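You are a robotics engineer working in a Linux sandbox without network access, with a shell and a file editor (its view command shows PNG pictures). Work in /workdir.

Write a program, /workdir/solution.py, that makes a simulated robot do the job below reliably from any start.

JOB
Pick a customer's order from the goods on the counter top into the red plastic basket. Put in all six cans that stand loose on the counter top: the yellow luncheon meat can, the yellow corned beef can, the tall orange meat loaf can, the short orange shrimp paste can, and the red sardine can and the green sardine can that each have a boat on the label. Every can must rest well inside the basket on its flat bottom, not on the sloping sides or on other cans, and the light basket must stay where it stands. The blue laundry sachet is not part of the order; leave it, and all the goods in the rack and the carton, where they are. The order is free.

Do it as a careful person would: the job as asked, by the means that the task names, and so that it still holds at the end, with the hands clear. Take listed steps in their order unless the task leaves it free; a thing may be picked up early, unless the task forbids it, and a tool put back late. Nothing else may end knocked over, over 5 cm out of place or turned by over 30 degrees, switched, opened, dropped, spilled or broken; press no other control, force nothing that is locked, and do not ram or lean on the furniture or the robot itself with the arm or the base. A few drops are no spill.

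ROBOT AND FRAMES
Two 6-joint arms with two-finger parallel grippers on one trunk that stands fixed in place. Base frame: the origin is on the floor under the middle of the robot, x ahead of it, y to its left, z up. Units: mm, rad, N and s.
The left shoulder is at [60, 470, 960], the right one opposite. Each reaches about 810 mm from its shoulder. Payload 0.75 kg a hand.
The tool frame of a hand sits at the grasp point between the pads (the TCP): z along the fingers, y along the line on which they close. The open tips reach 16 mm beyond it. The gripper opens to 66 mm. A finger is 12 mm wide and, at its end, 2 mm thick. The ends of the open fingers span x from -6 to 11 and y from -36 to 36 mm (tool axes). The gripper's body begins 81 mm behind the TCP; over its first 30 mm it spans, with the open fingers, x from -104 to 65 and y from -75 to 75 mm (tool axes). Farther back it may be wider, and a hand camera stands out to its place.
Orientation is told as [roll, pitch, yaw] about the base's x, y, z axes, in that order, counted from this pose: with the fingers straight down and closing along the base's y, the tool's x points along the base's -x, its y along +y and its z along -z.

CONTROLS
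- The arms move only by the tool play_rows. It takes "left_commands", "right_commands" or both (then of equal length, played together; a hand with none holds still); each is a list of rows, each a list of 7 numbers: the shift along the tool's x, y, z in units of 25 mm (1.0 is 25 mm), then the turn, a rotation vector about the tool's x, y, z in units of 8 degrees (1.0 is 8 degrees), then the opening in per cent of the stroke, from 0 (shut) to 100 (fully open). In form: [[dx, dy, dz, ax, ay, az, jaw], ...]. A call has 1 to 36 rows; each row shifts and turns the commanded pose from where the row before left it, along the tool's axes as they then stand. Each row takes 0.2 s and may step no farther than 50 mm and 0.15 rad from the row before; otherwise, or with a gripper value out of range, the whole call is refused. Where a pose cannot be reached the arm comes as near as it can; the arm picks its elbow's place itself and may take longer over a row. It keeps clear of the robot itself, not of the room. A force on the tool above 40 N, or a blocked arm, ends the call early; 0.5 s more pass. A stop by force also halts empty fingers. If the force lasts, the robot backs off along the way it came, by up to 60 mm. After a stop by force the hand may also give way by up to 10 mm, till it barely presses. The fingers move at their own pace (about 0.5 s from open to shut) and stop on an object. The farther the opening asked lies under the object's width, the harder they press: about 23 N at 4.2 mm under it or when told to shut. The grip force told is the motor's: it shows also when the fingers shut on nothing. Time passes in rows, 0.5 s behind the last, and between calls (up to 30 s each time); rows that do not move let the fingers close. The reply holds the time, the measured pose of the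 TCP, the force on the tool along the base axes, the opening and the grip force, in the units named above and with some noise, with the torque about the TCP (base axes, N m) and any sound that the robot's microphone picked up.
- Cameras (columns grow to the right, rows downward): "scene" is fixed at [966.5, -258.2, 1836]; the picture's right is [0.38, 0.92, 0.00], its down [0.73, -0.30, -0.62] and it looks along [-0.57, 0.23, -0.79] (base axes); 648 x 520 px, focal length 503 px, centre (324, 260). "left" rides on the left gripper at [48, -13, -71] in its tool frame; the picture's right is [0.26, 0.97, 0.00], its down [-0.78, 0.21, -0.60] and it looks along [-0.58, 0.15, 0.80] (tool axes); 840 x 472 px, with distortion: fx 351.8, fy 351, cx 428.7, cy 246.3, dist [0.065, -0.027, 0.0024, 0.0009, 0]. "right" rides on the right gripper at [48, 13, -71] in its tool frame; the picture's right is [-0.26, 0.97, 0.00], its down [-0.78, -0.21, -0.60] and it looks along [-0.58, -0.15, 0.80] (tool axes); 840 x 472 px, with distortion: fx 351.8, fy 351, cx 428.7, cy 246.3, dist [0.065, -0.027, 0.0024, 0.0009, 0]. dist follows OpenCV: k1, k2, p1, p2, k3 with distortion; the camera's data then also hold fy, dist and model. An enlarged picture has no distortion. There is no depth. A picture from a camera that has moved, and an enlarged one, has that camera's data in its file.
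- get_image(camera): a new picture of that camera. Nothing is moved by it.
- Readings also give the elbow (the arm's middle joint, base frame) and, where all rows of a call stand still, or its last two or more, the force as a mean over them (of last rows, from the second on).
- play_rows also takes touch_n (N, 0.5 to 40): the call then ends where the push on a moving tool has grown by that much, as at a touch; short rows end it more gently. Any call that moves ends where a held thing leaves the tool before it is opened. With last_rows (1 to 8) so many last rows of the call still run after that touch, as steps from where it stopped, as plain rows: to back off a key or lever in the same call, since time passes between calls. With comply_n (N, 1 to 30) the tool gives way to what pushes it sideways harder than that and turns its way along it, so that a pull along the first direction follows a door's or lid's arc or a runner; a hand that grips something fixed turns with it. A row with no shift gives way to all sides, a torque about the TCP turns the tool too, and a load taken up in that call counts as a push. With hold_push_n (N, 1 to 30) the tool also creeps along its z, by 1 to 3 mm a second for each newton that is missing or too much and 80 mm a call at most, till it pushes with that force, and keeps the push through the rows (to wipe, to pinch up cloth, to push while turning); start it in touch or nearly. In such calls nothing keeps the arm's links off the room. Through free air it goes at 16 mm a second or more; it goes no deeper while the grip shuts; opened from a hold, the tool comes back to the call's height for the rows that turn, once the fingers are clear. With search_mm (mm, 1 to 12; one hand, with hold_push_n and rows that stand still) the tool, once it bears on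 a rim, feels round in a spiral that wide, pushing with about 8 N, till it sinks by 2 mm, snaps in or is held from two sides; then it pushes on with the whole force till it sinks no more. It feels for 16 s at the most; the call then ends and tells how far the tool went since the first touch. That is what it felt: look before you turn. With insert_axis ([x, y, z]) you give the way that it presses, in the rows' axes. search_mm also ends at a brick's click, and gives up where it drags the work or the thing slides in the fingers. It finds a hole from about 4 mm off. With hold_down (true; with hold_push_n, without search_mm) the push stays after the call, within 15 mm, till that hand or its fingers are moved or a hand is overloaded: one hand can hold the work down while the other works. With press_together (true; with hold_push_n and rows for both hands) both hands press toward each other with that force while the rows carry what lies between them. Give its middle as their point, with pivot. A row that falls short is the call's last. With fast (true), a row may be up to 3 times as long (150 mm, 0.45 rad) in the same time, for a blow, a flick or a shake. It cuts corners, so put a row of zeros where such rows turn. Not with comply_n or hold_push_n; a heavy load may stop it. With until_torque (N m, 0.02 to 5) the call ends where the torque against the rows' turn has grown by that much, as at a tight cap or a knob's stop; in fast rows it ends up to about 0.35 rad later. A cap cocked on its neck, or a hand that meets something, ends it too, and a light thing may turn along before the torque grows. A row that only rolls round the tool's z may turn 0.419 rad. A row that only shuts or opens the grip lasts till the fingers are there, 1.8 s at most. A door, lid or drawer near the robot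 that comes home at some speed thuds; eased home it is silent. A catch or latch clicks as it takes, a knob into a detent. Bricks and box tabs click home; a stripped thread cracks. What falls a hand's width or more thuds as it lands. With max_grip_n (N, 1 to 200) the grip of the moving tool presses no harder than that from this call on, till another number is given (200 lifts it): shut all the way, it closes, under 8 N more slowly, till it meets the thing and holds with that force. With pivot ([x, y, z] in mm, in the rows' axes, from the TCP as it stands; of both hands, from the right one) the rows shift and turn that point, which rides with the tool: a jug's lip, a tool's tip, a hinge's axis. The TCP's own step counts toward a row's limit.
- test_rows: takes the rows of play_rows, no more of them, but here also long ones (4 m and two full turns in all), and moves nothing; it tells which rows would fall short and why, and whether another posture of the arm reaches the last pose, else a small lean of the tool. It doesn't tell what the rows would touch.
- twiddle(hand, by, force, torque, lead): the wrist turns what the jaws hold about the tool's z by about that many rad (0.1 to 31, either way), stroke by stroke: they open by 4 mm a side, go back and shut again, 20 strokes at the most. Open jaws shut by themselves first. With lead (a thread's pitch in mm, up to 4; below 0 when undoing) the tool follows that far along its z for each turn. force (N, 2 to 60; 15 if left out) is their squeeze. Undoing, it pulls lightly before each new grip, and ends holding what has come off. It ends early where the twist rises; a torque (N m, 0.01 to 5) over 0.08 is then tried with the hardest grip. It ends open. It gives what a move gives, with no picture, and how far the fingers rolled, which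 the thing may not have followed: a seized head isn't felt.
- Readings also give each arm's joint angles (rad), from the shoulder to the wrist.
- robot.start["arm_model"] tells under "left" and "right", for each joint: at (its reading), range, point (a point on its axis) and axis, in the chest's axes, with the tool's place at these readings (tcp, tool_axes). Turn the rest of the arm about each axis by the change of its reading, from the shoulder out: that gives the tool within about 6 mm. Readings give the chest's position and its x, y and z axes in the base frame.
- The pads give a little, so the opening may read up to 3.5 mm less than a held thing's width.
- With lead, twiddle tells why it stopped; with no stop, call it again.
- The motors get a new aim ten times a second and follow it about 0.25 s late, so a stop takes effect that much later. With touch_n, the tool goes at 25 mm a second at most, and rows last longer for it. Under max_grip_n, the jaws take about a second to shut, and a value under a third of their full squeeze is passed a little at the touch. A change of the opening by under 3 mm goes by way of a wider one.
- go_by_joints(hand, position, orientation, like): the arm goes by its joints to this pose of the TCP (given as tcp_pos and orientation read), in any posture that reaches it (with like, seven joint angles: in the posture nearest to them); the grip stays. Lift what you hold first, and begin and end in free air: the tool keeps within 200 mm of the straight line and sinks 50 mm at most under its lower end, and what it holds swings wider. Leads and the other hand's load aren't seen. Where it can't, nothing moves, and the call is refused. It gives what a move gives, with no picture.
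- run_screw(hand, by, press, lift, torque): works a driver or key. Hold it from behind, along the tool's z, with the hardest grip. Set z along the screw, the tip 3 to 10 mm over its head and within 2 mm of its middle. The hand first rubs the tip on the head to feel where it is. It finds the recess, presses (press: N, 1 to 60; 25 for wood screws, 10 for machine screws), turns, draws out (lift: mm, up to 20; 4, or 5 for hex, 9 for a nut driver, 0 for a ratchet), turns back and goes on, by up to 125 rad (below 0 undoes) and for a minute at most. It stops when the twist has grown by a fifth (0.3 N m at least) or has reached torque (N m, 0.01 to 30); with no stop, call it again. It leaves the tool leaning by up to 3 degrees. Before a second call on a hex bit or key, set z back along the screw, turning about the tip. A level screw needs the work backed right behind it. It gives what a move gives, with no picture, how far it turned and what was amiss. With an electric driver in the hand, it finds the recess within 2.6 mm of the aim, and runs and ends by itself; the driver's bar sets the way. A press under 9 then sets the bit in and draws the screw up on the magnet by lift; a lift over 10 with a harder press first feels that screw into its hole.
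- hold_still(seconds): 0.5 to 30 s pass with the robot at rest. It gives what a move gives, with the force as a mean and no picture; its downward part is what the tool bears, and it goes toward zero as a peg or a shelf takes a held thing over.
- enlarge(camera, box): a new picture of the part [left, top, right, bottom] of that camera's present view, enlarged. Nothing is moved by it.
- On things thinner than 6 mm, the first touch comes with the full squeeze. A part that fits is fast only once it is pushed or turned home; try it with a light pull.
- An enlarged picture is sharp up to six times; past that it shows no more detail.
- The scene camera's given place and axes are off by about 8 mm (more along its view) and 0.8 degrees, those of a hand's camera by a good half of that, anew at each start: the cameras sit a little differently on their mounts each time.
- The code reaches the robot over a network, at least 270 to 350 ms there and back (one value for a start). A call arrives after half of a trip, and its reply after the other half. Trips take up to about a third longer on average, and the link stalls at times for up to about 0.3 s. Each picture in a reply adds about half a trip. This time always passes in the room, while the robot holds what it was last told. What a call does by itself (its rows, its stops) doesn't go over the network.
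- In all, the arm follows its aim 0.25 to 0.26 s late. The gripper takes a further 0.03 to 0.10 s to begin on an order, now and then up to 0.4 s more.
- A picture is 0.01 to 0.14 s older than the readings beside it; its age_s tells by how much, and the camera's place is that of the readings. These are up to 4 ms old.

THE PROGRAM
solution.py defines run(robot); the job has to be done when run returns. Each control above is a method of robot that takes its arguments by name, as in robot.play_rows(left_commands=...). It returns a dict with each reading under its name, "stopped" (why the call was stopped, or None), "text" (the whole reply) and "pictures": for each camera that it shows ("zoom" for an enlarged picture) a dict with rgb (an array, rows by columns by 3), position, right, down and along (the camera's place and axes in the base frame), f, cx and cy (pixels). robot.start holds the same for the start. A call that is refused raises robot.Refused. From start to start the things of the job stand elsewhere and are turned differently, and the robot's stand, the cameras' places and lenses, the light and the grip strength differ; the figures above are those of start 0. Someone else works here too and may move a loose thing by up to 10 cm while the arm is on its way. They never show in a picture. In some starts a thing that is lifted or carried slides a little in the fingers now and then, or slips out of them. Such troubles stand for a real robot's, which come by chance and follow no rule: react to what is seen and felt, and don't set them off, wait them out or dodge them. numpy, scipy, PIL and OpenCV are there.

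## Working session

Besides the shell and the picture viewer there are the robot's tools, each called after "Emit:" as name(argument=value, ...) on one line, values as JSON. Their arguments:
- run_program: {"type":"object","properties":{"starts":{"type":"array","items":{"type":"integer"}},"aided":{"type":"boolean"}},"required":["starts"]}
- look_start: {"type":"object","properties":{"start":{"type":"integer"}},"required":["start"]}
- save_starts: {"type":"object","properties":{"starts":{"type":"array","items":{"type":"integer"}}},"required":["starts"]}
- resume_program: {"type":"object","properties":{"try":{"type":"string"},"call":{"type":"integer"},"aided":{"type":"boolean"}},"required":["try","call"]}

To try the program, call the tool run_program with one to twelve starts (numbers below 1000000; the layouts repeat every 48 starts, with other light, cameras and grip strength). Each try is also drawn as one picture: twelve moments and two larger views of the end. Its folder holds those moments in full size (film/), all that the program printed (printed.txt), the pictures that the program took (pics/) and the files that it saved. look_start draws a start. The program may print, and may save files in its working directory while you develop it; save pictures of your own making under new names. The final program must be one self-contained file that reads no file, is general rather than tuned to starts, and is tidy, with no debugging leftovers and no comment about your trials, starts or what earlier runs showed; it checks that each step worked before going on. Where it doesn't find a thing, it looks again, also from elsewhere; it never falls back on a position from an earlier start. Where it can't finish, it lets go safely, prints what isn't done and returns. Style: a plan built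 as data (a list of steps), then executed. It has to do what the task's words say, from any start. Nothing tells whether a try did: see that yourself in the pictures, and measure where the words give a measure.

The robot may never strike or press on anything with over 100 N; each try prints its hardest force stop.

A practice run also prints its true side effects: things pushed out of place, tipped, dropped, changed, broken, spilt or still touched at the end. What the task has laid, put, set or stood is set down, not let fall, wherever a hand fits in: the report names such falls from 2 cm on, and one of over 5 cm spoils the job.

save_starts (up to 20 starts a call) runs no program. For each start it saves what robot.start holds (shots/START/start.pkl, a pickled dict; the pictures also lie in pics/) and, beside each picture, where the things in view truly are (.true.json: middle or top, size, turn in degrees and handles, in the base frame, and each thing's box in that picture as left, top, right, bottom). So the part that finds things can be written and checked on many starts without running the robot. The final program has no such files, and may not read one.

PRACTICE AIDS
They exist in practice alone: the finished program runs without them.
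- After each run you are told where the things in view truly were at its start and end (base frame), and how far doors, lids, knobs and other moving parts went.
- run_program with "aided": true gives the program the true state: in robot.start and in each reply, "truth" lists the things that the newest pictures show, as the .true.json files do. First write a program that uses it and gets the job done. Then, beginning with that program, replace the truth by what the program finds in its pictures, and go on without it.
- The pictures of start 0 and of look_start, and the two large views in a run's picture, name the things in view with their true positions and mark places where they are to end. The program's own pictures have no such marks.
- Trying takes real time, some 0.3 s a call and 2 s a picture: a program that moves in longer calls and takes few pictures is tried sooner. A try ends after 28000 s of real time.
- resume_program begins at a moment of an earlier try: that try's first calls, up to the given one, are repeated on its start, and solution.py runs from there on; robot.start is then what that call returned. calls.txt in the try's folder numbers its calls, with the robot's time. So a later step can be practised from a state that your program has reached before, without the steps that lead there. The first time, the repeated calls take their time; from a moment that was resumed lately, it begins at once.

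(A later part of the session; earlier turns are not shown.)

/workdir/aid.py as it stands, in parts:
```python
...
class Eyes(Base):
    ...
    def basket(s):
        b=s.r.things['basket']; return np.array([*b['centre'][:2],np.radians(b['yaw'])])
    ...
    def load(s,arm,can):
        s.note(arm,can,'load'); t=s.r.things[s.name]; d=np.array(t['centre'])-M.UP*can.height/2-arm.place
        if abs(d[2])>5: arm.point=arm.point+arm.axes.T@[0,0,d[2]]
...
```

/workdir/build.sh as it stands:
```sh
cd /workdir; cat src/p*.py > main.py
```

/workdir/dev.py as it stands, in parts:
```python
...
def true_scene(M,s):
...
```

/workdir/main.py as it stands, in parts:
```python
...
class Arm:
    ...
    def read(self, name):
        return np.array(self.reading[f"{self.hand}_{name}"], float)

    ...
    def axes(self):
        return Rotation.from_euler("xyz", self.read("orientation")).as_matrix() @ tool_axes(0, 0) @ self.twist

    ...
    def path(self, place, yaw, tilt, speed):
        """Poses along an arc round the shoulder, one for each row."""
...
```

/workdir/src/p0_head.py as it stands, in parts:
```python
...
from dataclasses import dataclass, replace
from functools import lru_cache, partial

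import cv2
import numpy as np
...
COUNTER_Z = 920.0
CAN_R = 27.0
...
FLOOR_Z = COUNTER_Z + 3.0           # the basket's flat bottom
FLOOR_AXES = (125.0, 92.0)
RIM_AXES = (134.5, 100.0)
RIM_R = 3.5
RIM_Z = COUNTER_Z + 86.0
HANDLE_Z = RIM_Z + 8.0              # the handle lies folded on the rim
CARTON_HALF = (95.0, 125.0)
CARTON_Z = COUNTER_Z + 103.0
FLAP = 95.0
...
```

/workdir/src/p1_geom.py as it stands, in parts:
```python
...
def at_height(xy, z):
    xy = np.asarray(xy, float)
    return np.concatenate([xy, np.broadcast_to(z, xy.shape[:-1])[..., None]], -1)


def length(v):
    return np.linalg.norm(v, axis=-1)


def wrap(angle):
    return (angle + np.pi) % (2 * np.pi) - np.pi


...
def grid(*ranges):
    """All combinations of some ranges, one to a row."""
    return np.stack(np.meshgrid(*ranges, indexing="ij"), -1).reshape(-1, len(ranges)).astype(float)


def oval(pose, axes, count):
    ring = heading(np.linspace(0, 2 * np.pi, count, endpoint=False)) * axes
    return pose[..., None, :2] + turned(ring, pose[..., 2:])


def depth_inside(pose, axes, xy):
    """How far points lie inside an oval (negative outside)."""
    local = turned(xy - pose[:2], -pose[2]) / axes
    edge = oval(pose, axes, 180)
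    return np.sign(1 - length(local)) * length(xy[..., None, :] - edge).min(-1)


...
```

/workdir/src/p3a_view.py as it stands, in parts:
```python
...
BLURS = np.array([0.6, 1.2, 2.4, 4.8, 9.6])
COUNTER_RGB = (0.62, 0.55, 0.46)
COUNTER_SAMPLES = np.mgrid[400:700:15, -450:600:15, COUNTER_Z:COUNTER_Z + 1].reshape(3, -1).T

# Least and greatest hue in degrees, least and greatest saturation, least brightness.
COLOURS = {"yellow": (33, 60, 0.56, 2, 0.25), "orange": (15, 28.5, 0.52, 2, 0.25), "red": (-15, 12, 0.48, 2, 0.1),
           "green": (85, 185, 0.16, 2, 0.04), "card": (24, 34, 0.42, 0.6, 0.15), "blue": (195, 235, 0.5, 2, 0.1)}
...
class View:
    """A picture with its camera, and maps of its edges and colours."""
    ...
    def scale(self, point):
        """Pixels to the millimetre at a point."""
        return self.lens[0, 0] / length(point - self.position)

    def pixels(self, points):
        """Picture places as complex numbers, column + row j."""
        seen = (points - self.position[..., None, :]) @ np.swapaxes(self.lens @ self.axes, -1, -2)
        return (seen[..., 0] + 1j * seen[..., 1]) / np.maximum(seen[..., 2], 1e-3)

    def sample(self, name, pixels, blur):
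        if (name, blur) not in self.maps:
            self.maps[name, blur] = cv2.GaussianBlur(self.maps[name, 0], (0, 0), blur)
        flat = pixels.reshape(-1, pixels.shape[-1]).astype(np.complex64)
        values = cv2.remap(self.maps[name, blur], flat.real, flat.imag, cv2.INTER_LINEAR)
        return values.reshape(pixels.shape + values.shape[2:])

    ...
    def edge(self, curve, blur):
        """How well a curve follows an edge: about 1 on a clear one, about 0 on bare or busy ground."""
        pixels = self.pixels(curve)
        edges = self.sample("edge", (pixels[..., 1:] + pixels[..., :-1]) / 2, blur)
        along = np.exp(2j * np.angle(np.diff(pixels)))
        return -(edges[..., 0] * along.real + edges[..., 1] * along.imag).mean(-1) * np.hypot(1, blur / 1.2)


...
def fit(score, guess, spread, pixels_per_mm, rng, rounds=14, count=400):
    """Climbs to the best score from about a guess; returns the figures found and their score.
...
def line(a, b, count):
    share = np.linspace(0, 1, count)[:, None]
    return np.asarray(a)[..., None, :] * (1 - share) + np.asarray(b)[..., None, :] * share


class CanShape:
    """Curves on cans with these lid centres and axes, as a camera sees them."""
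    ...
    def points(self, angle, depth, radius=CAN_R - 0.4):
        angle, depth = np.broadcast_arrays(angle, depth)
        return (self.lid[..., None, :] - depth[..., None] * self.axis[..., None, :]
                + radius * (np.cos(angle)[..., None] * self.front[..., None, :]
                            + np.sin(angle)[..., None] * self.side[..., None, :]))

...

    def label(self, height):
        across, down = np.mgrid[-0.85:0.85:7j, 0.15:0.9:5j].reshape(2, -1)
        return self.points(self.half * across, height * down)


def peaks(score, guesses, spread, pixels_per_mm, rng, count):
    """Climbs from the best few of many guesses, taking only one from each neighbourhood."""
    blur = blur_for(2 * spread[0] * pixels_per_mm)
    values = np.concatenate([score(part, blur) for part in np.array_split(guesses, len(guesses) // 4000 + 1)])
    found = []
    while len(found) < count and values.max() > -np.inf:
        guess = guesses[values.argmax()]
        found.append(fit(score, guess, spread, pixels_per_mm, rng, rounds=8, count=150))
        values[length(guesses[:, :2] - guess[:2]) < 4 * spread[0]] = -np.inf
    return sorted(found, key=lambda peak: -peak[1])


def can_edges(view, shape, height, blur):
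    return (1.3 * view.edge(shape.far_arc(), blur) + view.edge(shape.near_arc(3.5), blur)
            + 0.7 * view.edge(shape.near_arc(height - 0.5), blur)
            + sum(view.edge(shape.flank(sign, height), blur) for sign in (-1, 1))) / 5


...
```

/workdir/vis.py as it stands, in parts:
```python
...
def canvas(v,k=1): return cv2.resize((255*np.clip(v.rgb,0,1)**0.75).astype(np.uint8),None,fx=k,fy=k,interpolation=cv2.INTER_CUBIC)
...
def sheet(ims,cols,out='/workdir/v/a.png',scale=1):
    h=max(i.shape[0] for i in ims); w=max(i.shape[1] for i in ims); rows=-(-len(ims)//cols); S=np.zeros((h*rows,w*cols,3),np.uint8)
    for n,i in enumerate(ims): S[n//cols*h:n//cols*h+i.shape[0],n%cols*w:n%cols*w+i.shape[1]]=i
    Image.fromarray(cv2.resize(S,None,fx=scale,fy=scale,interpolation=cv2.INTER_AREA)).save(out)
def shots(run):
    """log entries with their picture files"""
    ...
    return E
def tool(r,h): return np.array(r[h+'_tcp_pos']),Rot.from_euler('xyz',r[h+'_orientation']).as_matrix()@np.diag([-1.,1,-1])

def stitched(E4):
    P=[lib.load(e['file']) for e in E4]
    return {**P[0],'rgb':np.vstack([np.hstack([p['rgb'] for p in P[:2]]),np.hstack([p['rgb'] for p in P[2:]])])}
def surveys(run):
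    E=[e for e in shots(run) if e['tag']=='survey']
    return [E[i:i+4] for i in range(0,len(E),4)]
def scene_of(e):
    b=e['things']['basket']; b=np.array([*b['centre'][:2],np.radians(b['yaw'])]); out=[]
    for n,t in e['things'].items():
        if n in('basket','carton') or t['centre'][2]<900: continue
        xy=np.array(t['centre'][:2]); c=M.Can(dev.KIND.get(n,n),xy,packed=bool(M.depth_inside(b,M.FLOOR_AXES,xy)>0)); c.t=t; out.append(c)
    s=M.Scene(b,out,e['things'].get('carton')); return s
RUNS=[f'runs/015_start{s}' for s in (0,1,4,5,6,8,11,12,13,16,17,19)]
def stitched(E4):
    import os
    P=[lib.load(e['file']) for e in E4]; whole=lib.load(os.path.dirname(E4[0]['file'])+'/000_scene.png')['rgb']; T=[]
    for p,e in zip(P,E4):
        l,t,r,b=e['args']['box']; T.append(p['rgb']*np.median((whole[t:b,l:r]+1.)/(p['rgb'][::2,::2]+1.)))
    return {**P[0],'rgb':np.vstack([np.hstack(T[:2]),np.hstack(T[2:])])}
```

```bash
cd /workdir && python3 - <<'E'
s=open('src/p0_head.py').read()
s=s.replace("FLOOR_AXES = (125.0, 92.0)\nRIM_AXES = (134.5, 100.0)","FLOOR_AXES = (123.0, 91.0)\nRIM_AXES = (134.3, 99.5)\nHANDLE_AXES = (133.0, 95.0)")
s=s.replace("from functools import lru_cache, partial\n","from functools import lru_cache, partial\nfrom itertools import combinations, product\n")
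open('src/p0_head.py','w').write(s)
s=open('src/p3a_view.py').read()
s=s.replace('''        return self.lens[0, 0] / length(point - self.position)
''','''        return self.lens[0, 0] / length(point - self.position)
''')
s=s.replace('''    def label(self, height):
        across, down = np.mgrid[-0.85:0.85:7j, 0.15:0.9:5j].reshape(2, -1)
        return self.points(self.half * across, height * down)
''','''    def label(self, height):
        across, down = grid(np.linspace(-0.85, 0.85, 7), np.linspace(0.15, 0.9, 5)).T
        return self.points(self.half * across, height * down)

    def face(self, radius):
        return self.points(np.linspace(0, 2 * np.pi, 12, endpoint=False), 2.0, radius)
''')
s=s.replace('COUNTER_SAMPLES = np.mgrid[400:700:15, -450:600:15, COUNTER_Z:COUNTER_Z + 1].reshape(3, -1).T','COUNTER_SAMPLES = grid(np.arange(400, 700, 15), np.arange(-450, 600, 15), [COUNTER_Z])')
s=s.replace('''        guess = guesses[values.argmax()]
        found.append(fit(score, guess, spread, pixels_per_mm, rng, rounds=8, count=150))
        values[length(guesses[:, :2] - guess[:2]) < 4 * spread[0]] = -np.inf
''','''        guess = guesses[values.argmax()]
        found.append(fit(score, guess, spread, pixels_per_mm, rng, rounds=8, count=150))
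        values[length(guesses[:, :2] - guess[:2]) < 6 * spread[0]] = -np.inf
''')
s=s.replace('"orange": (15, 28.5, 0.52, 2, 0.25)','"orange": (14, 28, 0.48, 2, 0.2)')
open('src/p3a_view.py','w').write(s)
E
cat > src/p3b_find.py <<'E'
# ---------------------------------------------------------------- finding things

SURE = 0.5              # the least score of a can that counts as seen


def counter_grid(spacing, *more):
    return grid(np.arange(230, 760, spacing), np.arange(-580, 780, spacing), *more)


def basket_score(view, pose, blur):
    """How well a basket's outline parts red from the rest. A fourth figure in the pose raises it."""
    rise = pose[..., 3:].sum(-1, keepdims=True)
    rings = [at_height(oval(pose[..., :3], axes, 90), z + rise) for axes, z in
             ((RIM_AXES, RIM_Z - RIM_R), (HANDLE_AXES, HANDLE_Z - RIM_R), (np.add(FLOOR_AXES, 1), COUNTER_Z + 2))]
    rim, handle, foot = (view.pixels(ring) for ring in rings)
    outward = 1j * np.exp(1j * np.angle(np.roll(rim, -1, -1) - np.roll(rim, 1, -1)))
    depth = ((rings[0] - view.position[..., None, :]) * view.axes[..., None, 2, :]).sum(-1)
    raised = np.maximum(((handle - rim) / outward).real * (np.arange(90) >= 45), 0)
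    outline = rim + outward * np.maximum(raised + RIM_R * view.lens[0, 0] / depth, ((foot - rim) / outward).real)
    inside, outside = (view.sample("red", outline + side * (1 + blur) * outward, blur) for side in (-1, 1))
    return (inside - outside).mean(-1)


def find_basket(view, height_doubt, rng):
    """The basket's pose and its seeming height over the counter, or None."""
    guesses = counter_grid(12, np.arange(0, np.pi, np.pi / 10), [0])
    guesses = guesses[view.colour("red", at_height(oval(guesses[:, :3], RIM_AXES, 12), RIM_Z), BLURS[2]) > 0.4]
    if not len(guesses):
        return None
    score, scale = partial(basket_score, view), view.scale(np.r_[guesses[0, :2], RIM_Z])
    rough, _ = peaks(score, guesses, (10, 10, 0.2, height_doubt), scale, rng, 2)[0]
    pose, value = max((fit(score, rough + (0, 0, turn, 0), (6, 6, 0.1, height_doubt), scale, rng, rounds=20)
                       for turn in (0, np.pi) * 2), key=lambda found: found[1])
    return pose if value > 0.4 else None


def carton_score(view, xy, blur):
    """How well a carton's flaps fit the brown in a view."""
    (x, y), total = CARTON_HALF, 0
    flaps = [[(-x, s * y, 100), (x, s * y, 100), (x, s * (y + FLAP), 92), (-x, s * (y + FLAP), 92)] for s in (-1, 1)]
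    flaps.append([(-x, -y, 100), (-x, y, 100), (-x - 36, y, 14), (-x - 36, -y, 14)])
    for corners, weight in zip(np.array(flaps, float), (1.5, 0.5, 0.5)):
        origin = at_height(xy, COUNTER_Z)[:, None]
        for k in range(4):
            side = origin + line(corners[k - 1], corners[k], 15)
            inward = corners[(k + 1) % 4] - corners[k]
            inward *= 5 / length(inward)
            total += weight / 4 * (view.edge(side, blur) + view.colour("card", side + inward, blur)
                                   - view.colour("card", side - inward, blur))
            total += weight / 8 * view.colour("card", side + 5 * inward, blur)
    return total


def find_carton(views, rng):
    def score(xy, blur):
        return sum(carton_score(view, xy, blur) for view in views)

    guesses = grid(np.arange(600, 900, 8), np.arange(150, 700, 8))
    xy, value = peaks(score, guesses, (6, 6), views[0].scale(np.array([700, 300, CARTON_Z])), rng, 3)[0]
    return np.r_[xy, 0] if value > 0.9 else None


def find_sachet(view):
    spots = grid(np.arange(450, 800, 5), np.arange(-350, 500, 5))
    blue = view.colour("blue", at_height(oval(at_height(spots, 0), 18, 8), COUNTER_Z + 5), BLURS[2])
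    return spots[blue > 0.8 * blue.max()].mean(0) if blue.max() > 0.4 else None


def label_score(view, can):
    """A bonus where a can's side has the colour of its kind and its lid has not, else a penalty."""
    shape, colour = CanShape(view, can.lid, can.axis), "orange" if can.kind == "short" else can.kind
    side, lid = (view.colour(colour, points, BLURS[0]) for points in (shape.label(can.height), shape.face(17)))
    return 0.5 * np.minimum(side, 0.15) + 0.4 * np.minimum(side, 0.45) - 0.4 * lid - 0.1


def can_score(view, can, blur):
    return can_edges(view, CanShape(view, can.lid, can.axis), can.height, blur)


def standing_cans(view, spots, packed, rng):
    """Cans that may stand at some spots, each with its score."""
    for kinds in (("yellow", "orange", "red", "green"), ("short",)):
        def score(xy, blur, kind=kinds[0]):
            return can_score(view, Can(kind, xy, packed), blur)

        for xy, value in peaks(score, spots, (3, 3), view.scale(np.array([450, 50, RIM_Z])), rng, 14):
            for can in (Can(kind, xy, packed) for kind in kinds):
                yield can, value + label_score(view, can)


def clash(view, a, b):
    """Whether two sightings cannot both be true."""
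    return (length(a.xy - b.xy) < 2 * CAN_R - 10
            or abs(np.diff(view.pixels(np.array([a.lid, b.lid]))))[0] < 15 * view.scale(a.lid))


def choose(view, sightings, kinds):
    """The best set of sightings that do not clash, with at most one can for each of the kinds."""
    options = [sorted((s for s in sightings if s[0].kind == kind and s[1] > SURE), key=lambda s: -s[1])[:5]
               for kind in kinds]
    cans = [can for group in options for can, _ in group]
    clashes = {(a, b) for a, b in product(cans, cans) if clash(view, a, b)}
    sets = ([s for s in picks if s] for picks in product(*(group + [None] for group in options)))
    sound = (picks for picks in sets if not any((a[0], b[0]) in clashes for a, b in combinations(picks, 2)))
    return max(sound, key=lambda picks: sum(value - 0.4 for _, value in picks))


E
sh build.sh; cat > t/surv.py <<'E'
import sys,time; sys.path.insert(0,'/workdir')
from vis import *
ims=[]
for run in RUNS[int(sys.argv[1])::2]:
  for k in (0,):
    S=surveys(run)[k]; t0=time.time(); v=M.View(stitched(S)); T=scene_of(S[-1]); t1=time.time()
    b=M.find_basket(v,12,rng); v.position[2]-=b[3]; off=b[:2]-T.basket[:2]; v.position[:2]-=off; b[:2]-=off;t2=time.time(); c=M.find_carton([v],rng); t3=time.time(); sa=M.find_sachet(v)
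    print(run[5:],'basket',off,'dz %.0f yaw %.1f'%(b[3],np.degrees(M.wrap(b[2]-T.basket[2]))),'%.2f'%M.basket_score(v,b[:3],.6),'carton',c[:2]-(T.carton[:2] if T.carton is not None else 0),'sachet',sa); b=b[:3]
    spots=M.counter_grid(4); spots=spots[(M.depth_inside(b,M.RIM_AXES,spots)<-12)&(abs(spots-c[:2])>np.add(M.CARTON_HALF,15)).any(1)]
    sg=list(M.standing_cans(v,spots,False,rng)); ch=M.choose(v,sg,M.ORDER); out=[]
    for can,val in ch:
        n=min(T.cans,key=lambda t:M.length(t.xy-can.xy)); d=can.xy-n.xy
        out.append('%s %.2f'%(can.kind,val)+(' (%.0f,%.0f)'%tuple(d) if M.length(d)<18 and n.kind==can.kind else ' BAD %s@%.0f'%(n.kind,M.length(d))))
    print('   ',len(ch),' | '.join(out))
    rest=sorted([(round(float(val),2),can.kind,can.xy.round().tolist()) for can,val in sg if not any(M.clash(v,can,o) for o,_ in ch)])[::-1][:2]; print('      rest',rest)
print('t',t1-t0,t2-t1,t3-t2,time.time()-t3)
E
python3 t/surv.py 0 > v/o0 2>&1 & python3 t/surv.py 1 > v/o1 2>&1; wait; cat v/o0 v/o1
```

```text
Traceback (most recent call last):
  File "/workdir/t/surv.py", line 7, in <module>
    b=M.find_basket(v,12,rng); v.position[2]-=b[3]; off=b[:2]-T.basket[:2]; v.position[:2]-=off; b[:2]-=off;t2=time.time(); c=M.find_carton([v],rng); t3=time.time(); sa=M.find_sachet(v)
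  File "/workdir/main.py", line 651, in find_basket
    guesses = guesses[view.colour("red", at_height(oval(guesses[:, :3], RIM_AXES, 12), RIM_Z), BLURS[2]) > 0.4]
                      ~~~~~~~~~~~^^^^^^^^^^^^^^^^^^^^^^^^^^^^^^^^^^^^^^^^^^^^^^^^^^^^^^^^^^^^^^^^^^^^^^^
  File "/workdir/main.py", line 523, in colour
    return self.sample(name, self.pixels(points), blur).mean(-1)
           ~~~~~~~~~~~^^^^^^^^^^^^^^^^^^^^^^^^^^^^^^^^^
  File "/workdir/main.py", line 518, in sample
    values = cv2.remap(self.maps[name, blur], flat.real, flat.imag, cv2.INTER_LINEAR)
cv2.error: OpenCV(4.12.0) /io/opencv/modules/imgproc/src/imgwarp.cpp:1713: error: (-215:Assertion failed) dst.cols < SHRT_MAX && dst.rows < SHRT_MAX && src.cols < SHRT_MAX && src.rows < SHRT_MAX in function 'remap'

Traceback (most recent call last):
  File "/workdir/t/surv.py", line 7, in <module>
    b=M.find_basket(v,12,rng); v.position[2]-=b[3]; off=b[:2]-T.basket[:2]; v.position[:2]-=off; b[:2]-=off;t2=time.time(); c=M.find_carton([v],rng); t3=time.time(); sa=M.find_sachet(v)
  File "/workdir/main.py", line 651, in find_basket
    guesses = guesses[view.colour("red", at_height(oval(guesses[:, :3], RIM_AXES, 12), RIM_Z), BLURS[2]) > 0.4]
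                      ~~~~~~~~~~~^^^^^^^^^^^^^^^^^^^^^^^^^^^^^^^^^^^^^^^^^^^^^^^^^^^^^^^^^^^^^^^^^^^^^^^
  File "/workdir/main.py", line 523, in colour
    return self.sample(name, self.pixels(points), blur).mean(-1)
           ~~~~~~~~~~~^^^^^^^^^^^^^^^^^^^^^^^^^^^^^^^^^
  File "/workdir/main.py", line 518, in sample
    values = cv2.remap(self.maps[name, blur], flat.real, flat.imag, cv2.INTER_LINEAR)
cv2.error: OpenCV(4.12.0) /io/opencv/modules/imgproc/src/imgwarp.cpp:1713: error: (-215:Assertion failed) dst.cols < SHRT_MAX && dst.rows < SHRT_MAX && src.cols < SHRT_MAX && src.rows < SHRT_MAX in function 'remap'
```

```bash
cd /workdir && python3 - <<'E'
s=open('src/p3a_view.py').read()
s=s.replace('''        values = cv2.remap(self.maps[name, blur], flat.real, flat.imag, cv2.INTER_LINEAR)
''','''        values = np.concatenate([cv2.remap(self.maps[name, blur], part.real, part.imag, cv2.INTER_LINEAR)
                                 for part in np.array_split(flat, len(flat) // 30000 + 1)])
''')
open('src/p3a_view.py','w').write(s)
E
sh build.sh; python3 t/surv.py 0 > v/o0 2>&1 & python3 t/surv.py 1 > v/o1 2>&1; wait; cat v/o0 v/o1
```

```text
015_start0 basket [-14.4  -4.8] dz -4 yaw 1.6 0.77 carton [791.8 407.1] sachet [773.9   0.3]
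    6 yellow 0.74 (-5,1) | yellow 0.73 (-3,1) | orange 0.82 (2,0) | short 0.66 (1,1) | red 0.83 (-3,1) | green 0.83 (1,0)
      rest [(0.57, 'red', [375.0, -16.0]), (0.36, 'green', [377.0, -178.0])]
015_start4 basket [-2.2 17.5] dz -5 yaw 0.7 0.66 carton [764.2 398.4] sachet [725.8 -48.3]
    6 yellow 0.80 (1,0) | yellow 0.68 (2,-1) | orange 0.85 (-4,5) | short 0.77 (-3,3) | red 0.83 (1,-2) | green 0.60 (-2,3)
      rest [(0.3, 'short', [257.0, -343.0]), (0.19, 'red', [474.0, 304.0])]
015_start6 basket [  3.1 -17.9] dz 1 yaw 0.8 0.81 carton [3.7 7. ] sachet [681.2  89.8]
    6 yellow 0.76 (-4,-2) | yellow 0.72 (1,-5) | orange 0.80 (1,1) | short 0.65 (0,2) | red 0.76 (-3,1) | green 0.79 (-1,-1)
      rest [(0.17, 'yellow', [467.0, 290.0]), (0.17, 'orange', [467.0, 290.0])]
015_start11 basket [ 15.7 -10.5] dz 6 yaw -1.7 0.69 carton [ 6.1 -0.7] sachet [678.8 104.3]
    6 yellow 0.79 (-4,2) | yellow 0.74 (-1,-0) | orange 0.76 (3,-3) | short 0.85 (3,-3) | red 0.82 (-1,-1) | green 0.75 (2,-1)
      rest [(0.3, 'yellow', [385.0, -132.0]), (0.3, 'red', [385.0, -132.0])]
015_start13 basket [5.1 7.4] dz 7 yaw -0.3 0.61 carton [6.2 0.2] sachet [ 665. -100.]
    6 yellow 0.81 (-0,-0) | yellow 0.72 (1,0) | orange 0.91 (-0,-5) | short 0.86 (0,-5) | red 0.86 (-1,-1) | green 0.90 (0,-2)
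      rest [(0.23, 'yellow', [254.0, -295.0]), (0.23, 'red', [254.0, -295.0])]
015_start17 basket [-3.2  3. ] dz -8 yaw 1.4 0.71 carton [4.6 2.9] sachet [679.4 -63.4]
    6 yellow 0.77 (-1,-2) | yellow 0.76 (-3,-2) | orange 0.81 (1,3) | short 0.80 (0,2) | red 0.80 (-1,-1) | green 0.78 (3,2)
      rest [(0.34, 'yellow', [241.0, -12.0]), (0.34, 'red', [241.0, -12.0])]
t 0.5204305648803711 2.2080581188201904 1.2001876831054688 4.923502445220947
015_start1 basket [  3.1 -10.8] dz 1 yaw -1.8 0.67 carton [2.2 4.1] sachet [727.2 173.9]
    6 yellow 0.84 (3,-3) | yellow 0.70 (1,1) | orange 0.79 (-4,1) | short 0.76 (-3,-1) | red 0.87 (1,-1) | green 0.77 (-3,0)
      rest [(0.3, 'short', [416.0, -26.0]), (0.25, 'yellow', [418.0, -29.0])]
015_start5 basket [  4.5 -11.6] dz 7 yaw -1.0 0.69 carton [762.4 404.1] sachet [765.9 -54.1]
    6 yellow 0.76 (1,-0) | yellow 0.61 (-0,-0) | orange 0.74 (-2,-1) | short 0.76 (-2,-1) | red 0.80 (0,-1) | green 0.68 (-2,0)
      rest [(0.38, 'short', [711.0, 539.0]), (0.35, 'orange', [279.0, 75.0])]
015_start8 basket [-5.9 -9.3] dz 12 yaw 0.9 0.71 carton [759.8 405.5] sachet [714.1 -86.3]
    6 yellow 0.81 (-2,0) | yellow 0.76 (-1,0) | orange 0.76 (1,-0) | short 0.77 (1,1) | red 0.83 (-2,-0) | green 0.68 (1,0)
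      rest [(0.26, 'yellow', [384.0, 330.0]), (0.25, 'red', [384.0, 330.0])]
015_start12 basket [0.  1.3] dz 5 yaw -1.0 0.63 carton [-2.5  6.8] sachet [679.  -38.5]
    6 yellow 0.78 (-2,4) | yellow 0.76 (-3,3) | orange 0.85 (-0,-1) | short 0.70 (2,-2) | red 0.53 (-2,2) | green 0.76 (1,-2)
      rest [(0.34, 'short', [641.0, 403.0]), (0.29, 'short', [706.0, 404.0])]
015_start16 basket [-4.8 -2. ] dz 14 yaw 2.4 0.81 carton [-6.8 10.7] sachet [ 710.  -136.9]
    6 yellow 0.72 (-0,-5) | yellow 0.69 (-2,2) | orange 0.68 (1,-0) | short 0.66 (1,1) | red 0.80 (-2,2) | green 0.51 (0,-1)
      rest [(0.35, 'short', [701.0, 548.0]), (0.34, 'orange', [330.0, 116.0])]
015_start19 basket [16.3  2.2] dz 19 yaw -1.0 0.82 carton [809.3 354.9] sachet [708.8  18.8]
    6 yellow 0.81 (-2,-0) | yellow 0.63 (0,-3) | orange 0.75 (1,2) | short 0.71 (1,1) | red 0.75 (-3,1) | green 0.90 (1,0)
      rest [(0.32, 'yellow', [366.0, -81.0]), (0.32, 'red', [366.0, -81.0])]
t 0.6050848960876465 2.1683177947998047 1.156982183456421 3.041492223739624
```

```bash
cd /workdir && cat > t/surv2.py <<'E'
import sys,time; sys.path.insert(0,'/workdir')
from vis import *
for s in range(int(sys.argv[1]),36,2):
    if f'runs/015_start{s}' in RUNS: continue
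    v=M.View(lib.load(f'shots/{s}/pics/000_scene.png')); T=dev.true_scene(M,s)
    b=M.find_basket(v,12,rng)
    if b is None: print(s,'NO BASKET'); continue
    v.position[2]-=b[3]; off=b[:2]-T.basket[:2]; v.position[:2]-=off; b[:2]-=off; c=M.find_carton([v],rng)
    head='%d off %s dz %.0f yaw %.1f %.2f carton %s'%(s,off.round(),b[3],np.degrees(M.wrap(b[2]-T.basket[2])),M.basket_score(v,b[:3],.6),c if c is None else (c[:2]-(T.carton[:2] if T.carton is not None else 0)).round()); b=b[:3]
    spots=M.counter_grid(4); spots=spots[(M.depth_inside(b,M.RIM_AXES,spots)<-12)]
    if c is not None: spots=spots[(abs(spots-c[:2])>np.add(M.CARTON_HALF,15)).any(1)]
    sg=list(M.standing_cans(v,spots,False,rng)); ch=M.choose(v,sg,M.ORDER); out=[]
    for can,val in ch:
        n=min(T.cans,key=lambda t:M.length(t.xy-can.xy)); d=can.xy-n.xy
        out.append('%s%.2f'%(can.kind[0],val)+('/%.0f'%M.length(d) if M.length(d)<18 and n.kind==can.kind else ' BAD %s@%.0f %s'%(n.kind,M.length(d),can.xy.round())))
    rest=sorted([(round(float(val),2),can.kind,can.xy.round().tolist()) for can,val in sg if not any(M.clash(v,can,o) for o,_ in ch)])[::-1][:1]
    print(head,'|',len(ch),' '.join(out),rest if rest[0][0]>.4 else '')
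E
python3 t/surv2.py 0 > v/o0 2>&1 & python3 t/surv2.py 1 > v/o1 2>&1; wait; cat v/o0 v/o1
```

```text
2 off [-9. -4.] dz 7 yaw 1.9 0.79 carton [ 8. -2.] | 6 y0.68/4 y0.58/2 o0.64/5 s0.58/4 r0.80/4 g0.58/3 
10 off [-1. -5.] dz -19 yaw 4.1 0.65 carton [752. 464.] | 5 y0.82/7 o0.65/5 s0.68/5 r0.84/6 g0.74/3 [(0.52, 'red', [359.0, 272.0])]
14 off [-13.  -4.] dz 4 yaw 5.0 0.66 carton [8. 3.] | 5 y0.60/4 o0.69/2 s0.75/2 r0.82/2 g0.81/1 [(0.5, 'yellow', [434.0, 506.0])]
18 off [7. 5.] dz 21 yaw -1.3 0.85 carton [ 8. 10.] | 6 y0.88/1 y0.67/1 o0.68/2 s0.73/0 r0.80/1 g0.77/2 
20 off [-12.  -4.] dz -1 yaw -1.6 0.81 carton [4. 6.] | 6 y0.80/1 y0.59/1 o0.72/3 s0.71/2 r0.87/2 g0.67/2 
22 off [-11.  13.] dz -2 yaw 3.1 0.64 carton [761. 411.] | 5 y0.53/11 o0.75/3 s0.72/3 r0.79/10 g0.70/3 [(0.48, 'red', [389.0, 344.0])]
24 off [17. -8.] dz 5 yaw 1.3 0.67 carton [6. 4.] | 5 y0.80/4 y0.75/4 o0.61/6 s0.68/4 r0.88/2 [(0.62, 'red', [326.0, -309.0])]
26 off [-13.   1.] dz -8 yaw 0.0 0.84 carton [762. 400.] | 6 y0.69/3 y0.61/2 o0.87/4 s0.71/4 r0.64/2 g0.81/5 [(0.43, 'yellow', [325.0, 193.0])]
28 off [6. 6.] dz -2 yaw -2.1 0.84 carton [659. 508.] | 6 y0.68/4 y0.64/2 o0.74/4 s0.66/3 r0.71/2 g0.59/4 
30 off [-19.  17.] dz 2 yaw 2.5 0.69 carton [6. 7.] | 6 y0.75/10 y0.62/7 o0.72/4 s0.70/1 r0.65/4 g0.58/2 
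32 off [-1.  7.] dz 13 yaw 2.0 0.70 carton [760. 411.] | 5 y0.55/12 o0.69/5 s0.75/3 r0.82/9 g0.68/4 [(0.5, 'red', [407.0, 196.0])]
34 off [-2. 22.] dz -3 yaw -1.5 0.89 carton [-6.  1.] | 4 y0.73/2 o0.89/5 s0.66/2 g0.84/1 [(0.5, 'yellow', [537.0, 427.0])]
3 off [18.  8.] dz -5 yaw 3.9 0.78 carton [8. 6.] | 5 y0.89/3 y0.88/1 o0.74/1 s0.74/1 g0.76/3 [(0.49, 'red', [638.0, 147.0])]
7 off [-3.  7.] dz -1 yaw -0.7 0.74 carton [6. 5.] | 6 y0.83/2 y0.73/2 o0.82/1 s0.61/1 r0.56/2 g0.87/2 
9 off [-11.  -2.] dz -1 yaw -1.6 0.75 carton [6. 2.] | 6 y0.61/5 y0.54/4 o0.73/2 s0.69/2 r0.54/2 g0.66/2 [(0.46, 'short', [318.0, 468.0])]
15 off [ 1. -6.] dz -4 yaw -0.7 0.74 carton [8. 3.] | 6 y0.71/4 y0.71/2 o0.82/5 s0.75/2 r0.58/3 g0.83/5 
21 off [11.  2.] dz 3 yaw -3.4 0.80 carton [8. 4.] | 6 y0.72/3 y0.68/2 o0.84/8 s0.68/6 r0.76/4 g0.55/7 
23 off [ 1. -6.] dz 11 yaw -0.7 0.51 carton [9. 1.] | 6 y0.78/3 y0.78/6 o0.79/8 s0.67/9 r0.79/3 g0.80/6 
25 off [-10.   8.] dz -3 yaw -2.7 0.74 carton [765. 395.] | 6 y0.96/3 y0.85/2 o0.80/2 s0.88/1 r0.91/4 g0.70/2 
27 off [-5.  7.] dz -9 yaw -1.4 0.73 carton [ 7. -4.] | 6 y0.70/5 y0.59/4 o0.84/3 s0.97/4 r0.83/5 g0.77/3 [(0.41, 'orange', [549.0, -467.0])]
29 off [14. 24.] dz -8 yaw 1.2 0.72 carton [2. 5.] | 6 y0.81/3 y0.77/6 o0.77/7 s0.64/7 r0.94/3 g0.85/6 
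31 off [ 4. -9.] dz 8 yaw -0.1 0.85 carton [759. 454.] | 6 y0.73/2 y0.66/2 o0.89/3 s0.68/2 r0.67/3 g0.79/3 
33 off [ -1. -26.] dz 13 yaw -2.8 0.70 carton [748. 407.] | 6 y0.79/6 y0.75/4 o0.85/11 s0.62/8 r0.79/6 g0.76/7 
35 off [-15.   9.] dz 12 yaw 174.4 0.66 carton [ 7. -1.] | 6 y0.86/3 y0.68/1 o0.81/6 s0.68/5 r0.54/2 g0.65/4 
```

```bash
cd /workdir && python3 - <<'E'
import sys; sys.path.insert(0,'/workdir')
from vis import *
ims=[]
for r in RUNS[::2]:
    for e in shots(r):
        if e['tag']=='calibrate' and e['call']=='get_image': ims.append(canvas(M.View(lib.load(e['file']))))
sheet(ims,3,scale=.75)
E
```

```text
(no output)
```

View /workdir/v/a.png

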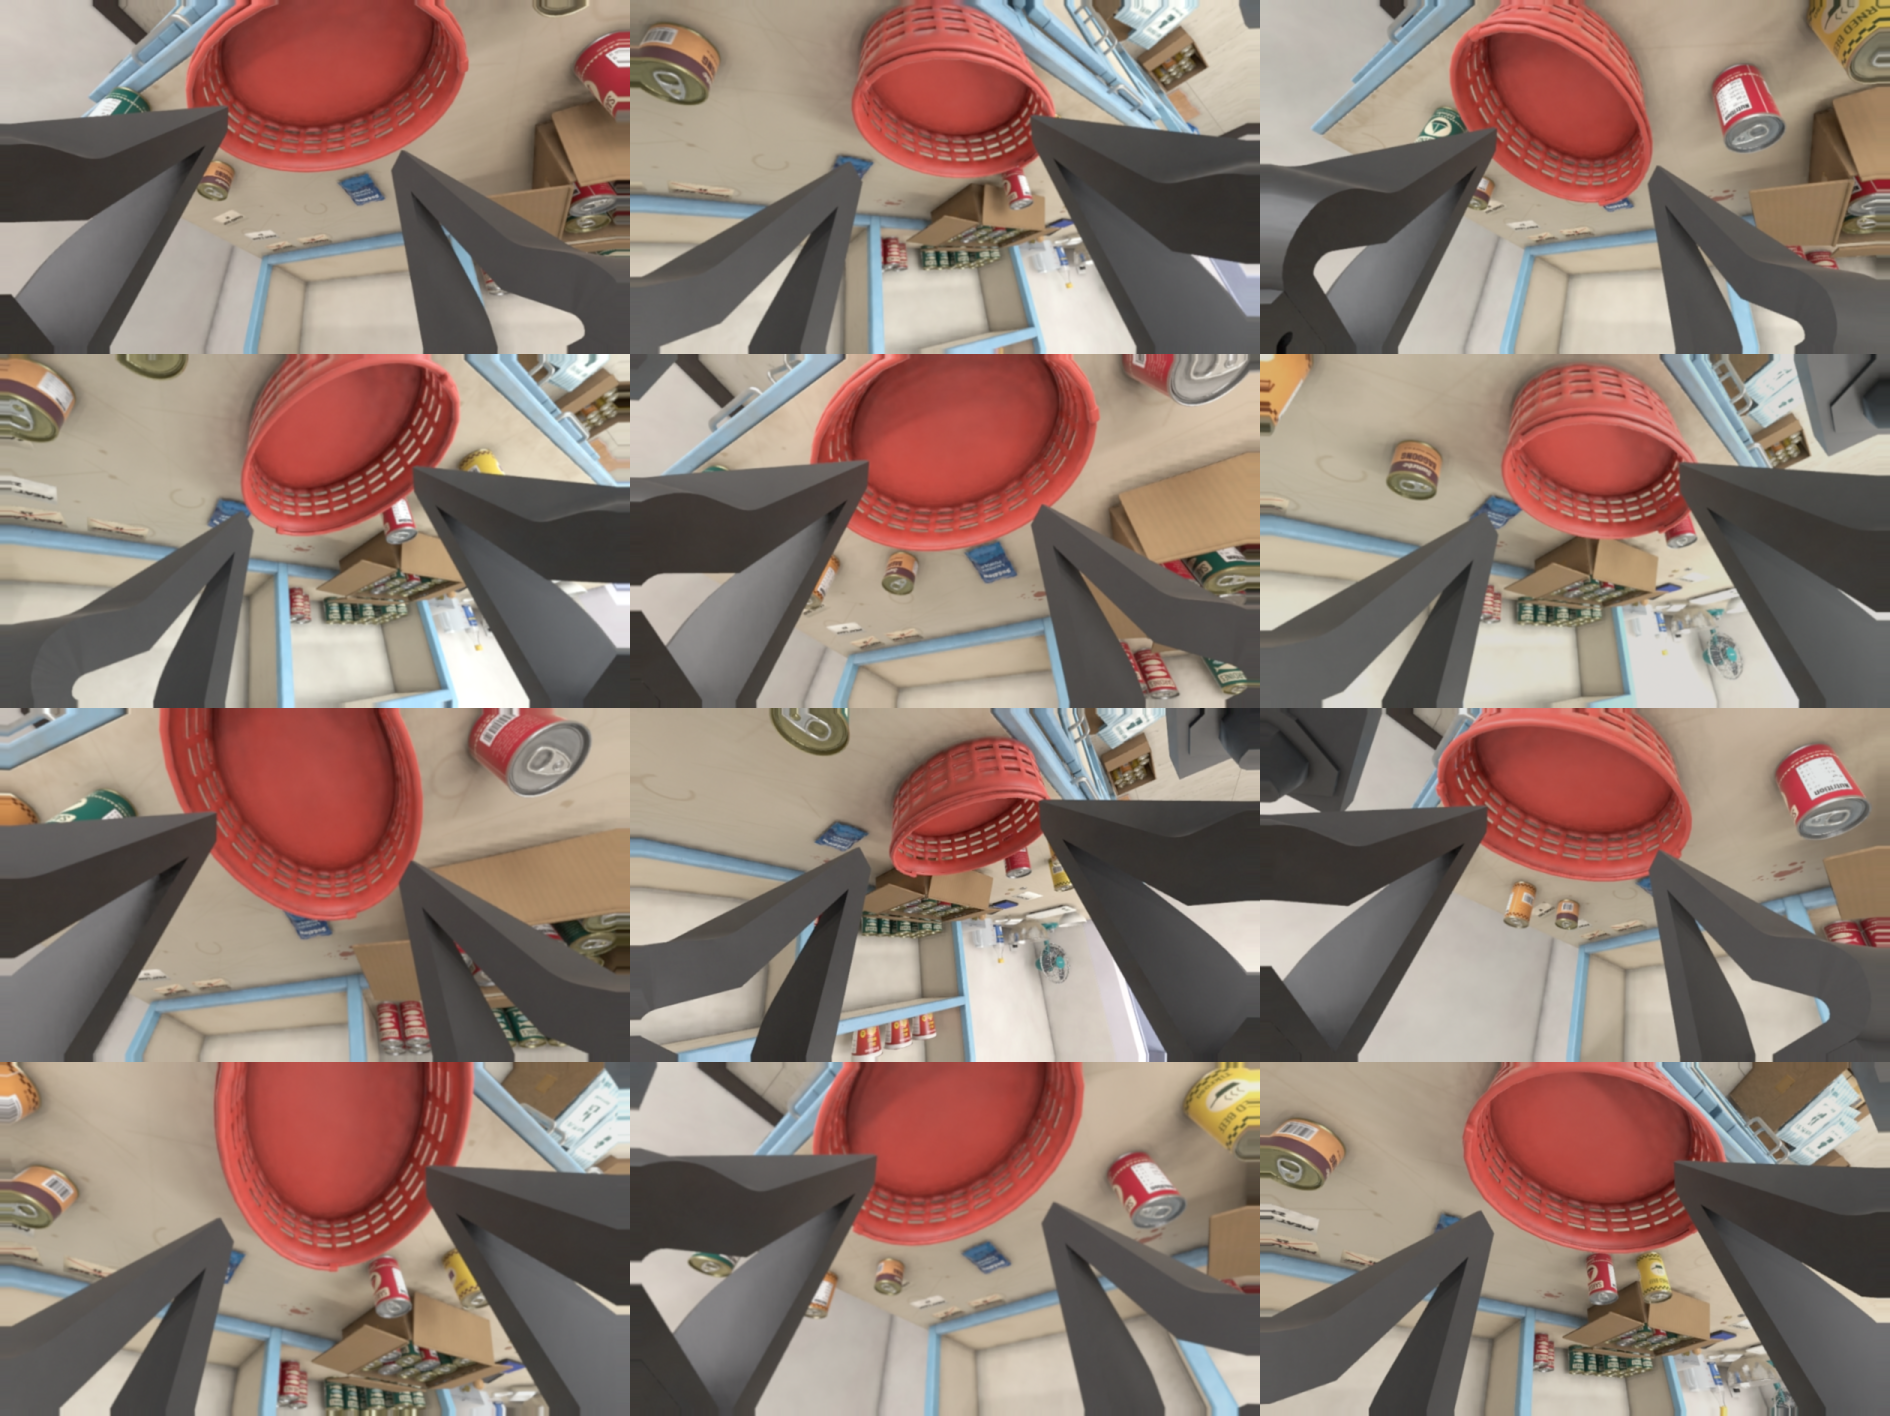

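```bash
cd /workdir && python3 - <<'E'
import re
from vis import RUNS
for r in RUNS:
    out={'left':[],'right':[]}
    for l in open(r+'/notes.txt'):
        if l.startswith('MOVE'): h='left' if ' left ' in l else 'right'; b='True' in l
        m=re.match(r'\s+down \d+ err \[(.*?)\] true-read \[(.*?)\] true-goal \[(.*?)\] footz (\d+) tilt (\d+)',l)
        if m and b: out[h].append('(%.0f,%.0f|%.0f,%.0f)t%s'%(*map(float,m[2].split()[:2]),*map(float,m[1].split()[:2]),m[5]))
    print(r[9:],'L',' '.join(out['left']),' R',' '.join(out['right']))
E
grep -B14 -A3 "orange can landed" runs/015_start19/notes.txt | cut -c1-200
```

```text
start0 L (1,-4|0,1)t3 (-2,-5|-2,-1)t0 (-5,-5|-0,-1)t1 (-1,-3|-0,-1)t2  R (-1,1|5,2)t1 (-2,2|-1,2)t0
start1 L (-3,7|2,-1)t0 (-0,4|2,-0)t2 (5,-1|-1,1)t2 (-4,2|-2,-0)t2 (0,-2|1,-1)t2  R 
start4 L (2,12|-2,-1)t3 (4,7|-1,-1)t1 (1,4|1,1)t1  R (-1,10|-0,1)t2 (-4,6|-2,0)t1 (-2,5|-2,0)t0
start5 L (-6,-5|1,-2)t2 (-1,-1|-0,-2)t1  R (-0,3|-1,2)t0 (-2,4|1,0)t0
start6 L   R 
start8 L (5,8|0,1)t1 (3,5|-1,2)t1 (4,4|-2,-1)t1  R (0,-1|0,1)t1 (-1,-1|1,1)t1 (2,-3|1,-0)t0
start11 L (-2,5|2,-1)t2 (2,5|2,-0)t1 (-0,3|2,-3)t0 (-1,2|1,-1)t1 (-1,3|3,-1)t0 (1,5|3,-2)t1  R 
start12 L (-2,0|2,-1)t0 (-1,-1|-0,-0)t1  R (-4,4|2,-2)t0 (-1,4|-4,1)t1 (-0,-0|-2,1)t1
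start13 L (-1,-3|-1,-1)t1  R (0,-0|0,0)t0
start16 L   R (3,-6|1,-0)t1
start17 L (-5,-6|1,-1)t3 (-2,-4|2,1)t1 (2,-2|1,1)t3  R (0,-1|3,0)t0 (-3,-2|0,4)t1 (0,-2|-1,1)t0
start19 L (2,3|-0,-1)t2 (-0,1|1,-4)t0 (2,3|-2,-2)t3  R (5,-5|-1,6)t1
   lid 208 [-1.5  3.  -9.4] err [ 7.8 -0.3 28.4]
   lid 210 [-1.6  3.9 -8.8] err [ 8.3 -2.9 27.8]
TROUBLE the fingers could not be set round the orange can
   trouble 211 err [ 8.3 -2.9 27.8] true-read [ -3.3   2.6 -96.2] true-goal [-122. -406.] footz 919 tilt 6 lean 0 w 65.9 F [-7.  -4.8 17.2] basket [519.0, 62.0]
MOVE 219 t 370.7 meat loaf can right [ 417. -346.] tilt 53 -> [543.  59.] True [0.009999999776482582, 0.30000001192092896]
   lid 221 [ 78.5  -4.4 -91.8] err [-0.9  4.5 -0.4]
   lid 224 [  0.4   0.9 -30.2] err [-0.8  3.2 -0.6]
   lid 226 [-0.1  5.2 14.9] err [ 0.9 -0.3 -1.4]
   lid 228 [-0.7  2.6 13.4] err [ 1.8 -0.2 -0.8]
   load 231 err [0.9 2.9 0.8] true-read [-8.4  0.2 -7.3] true-goal [-136. -401.] footz 1026 tilt 3 lean 0 w 48.5 F [  1.5   0.5 -10.7] basket [519.0, 62.0]
   load 233 err [ 0.8  0.  -7.4] true-read [ -5.8 -13.   -0.3] true-goal [ -5. -13.] footz 1023 tilt 5 lean 7 w 48.5 F [-12.5 -16.8  -5.9] basket [519.0, 62.0]
   z1019 234 err [ 0.5  1.7 -4.4] F [1.7 2.  3.9]
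   z989 235 err [-1.3  2.1 -6.8] F [2.7 4.8 4.8]
   z938 236 err [ 3.8  9.1 30.5] F [15.6 19.8 22. ]
TROUBLE the orange can landed on something
   trouble 237 err [ 3.8  9.1 30.5] true-read [ -8.1 -15.   -0.2] true-goal [-3. -8.] footz 970 tilt 8 lean 0 w 48.6 F [15.6 19.8 22. ] basket [519.0, 61.0]
TIPPED {'name': 'meat loaf can', 'centre': [511.0, 68.0, 950.0], 'size': [54.0, 54.0, 88.0], 'yaw': -21.0, 'tilt': 90, 'foot_top_z': [912.0, 987.0]}
MOVE 244 t 414.2 red left [603. 367.] tilt 35 -> [567.  40.] True [0.0, 0.7300000190734863]
```

```bash
cd /workdir && python3 - <<'E'
import sys; sys.path.insert(0,'/workdir')
from vis import *
ims=[]
for r in (RUNS[2],RUNS[5]):
    E=[e for e in shots(r) if e['tag'].startswith('load') and e['call']=='get_image']
    for k in (1,3,5):
        for e in E[3*k:3*k+3]:
            im=canvas(M.View(lib.load(e['file']))); h=list(e['pics'])[0]; cv2.putText(im,'%s tilt %.0f z %.0f'%(e['tag'],-np.degrees(e['reply'][h+'_orientation'][1]),e['reply'][h+'_tcp_pos'][2]),(10,460),0,.8,(0,255,0),2); ims.append(im)
sheet(ims,3,scale=.65)
E
```

```text
(no output)
```

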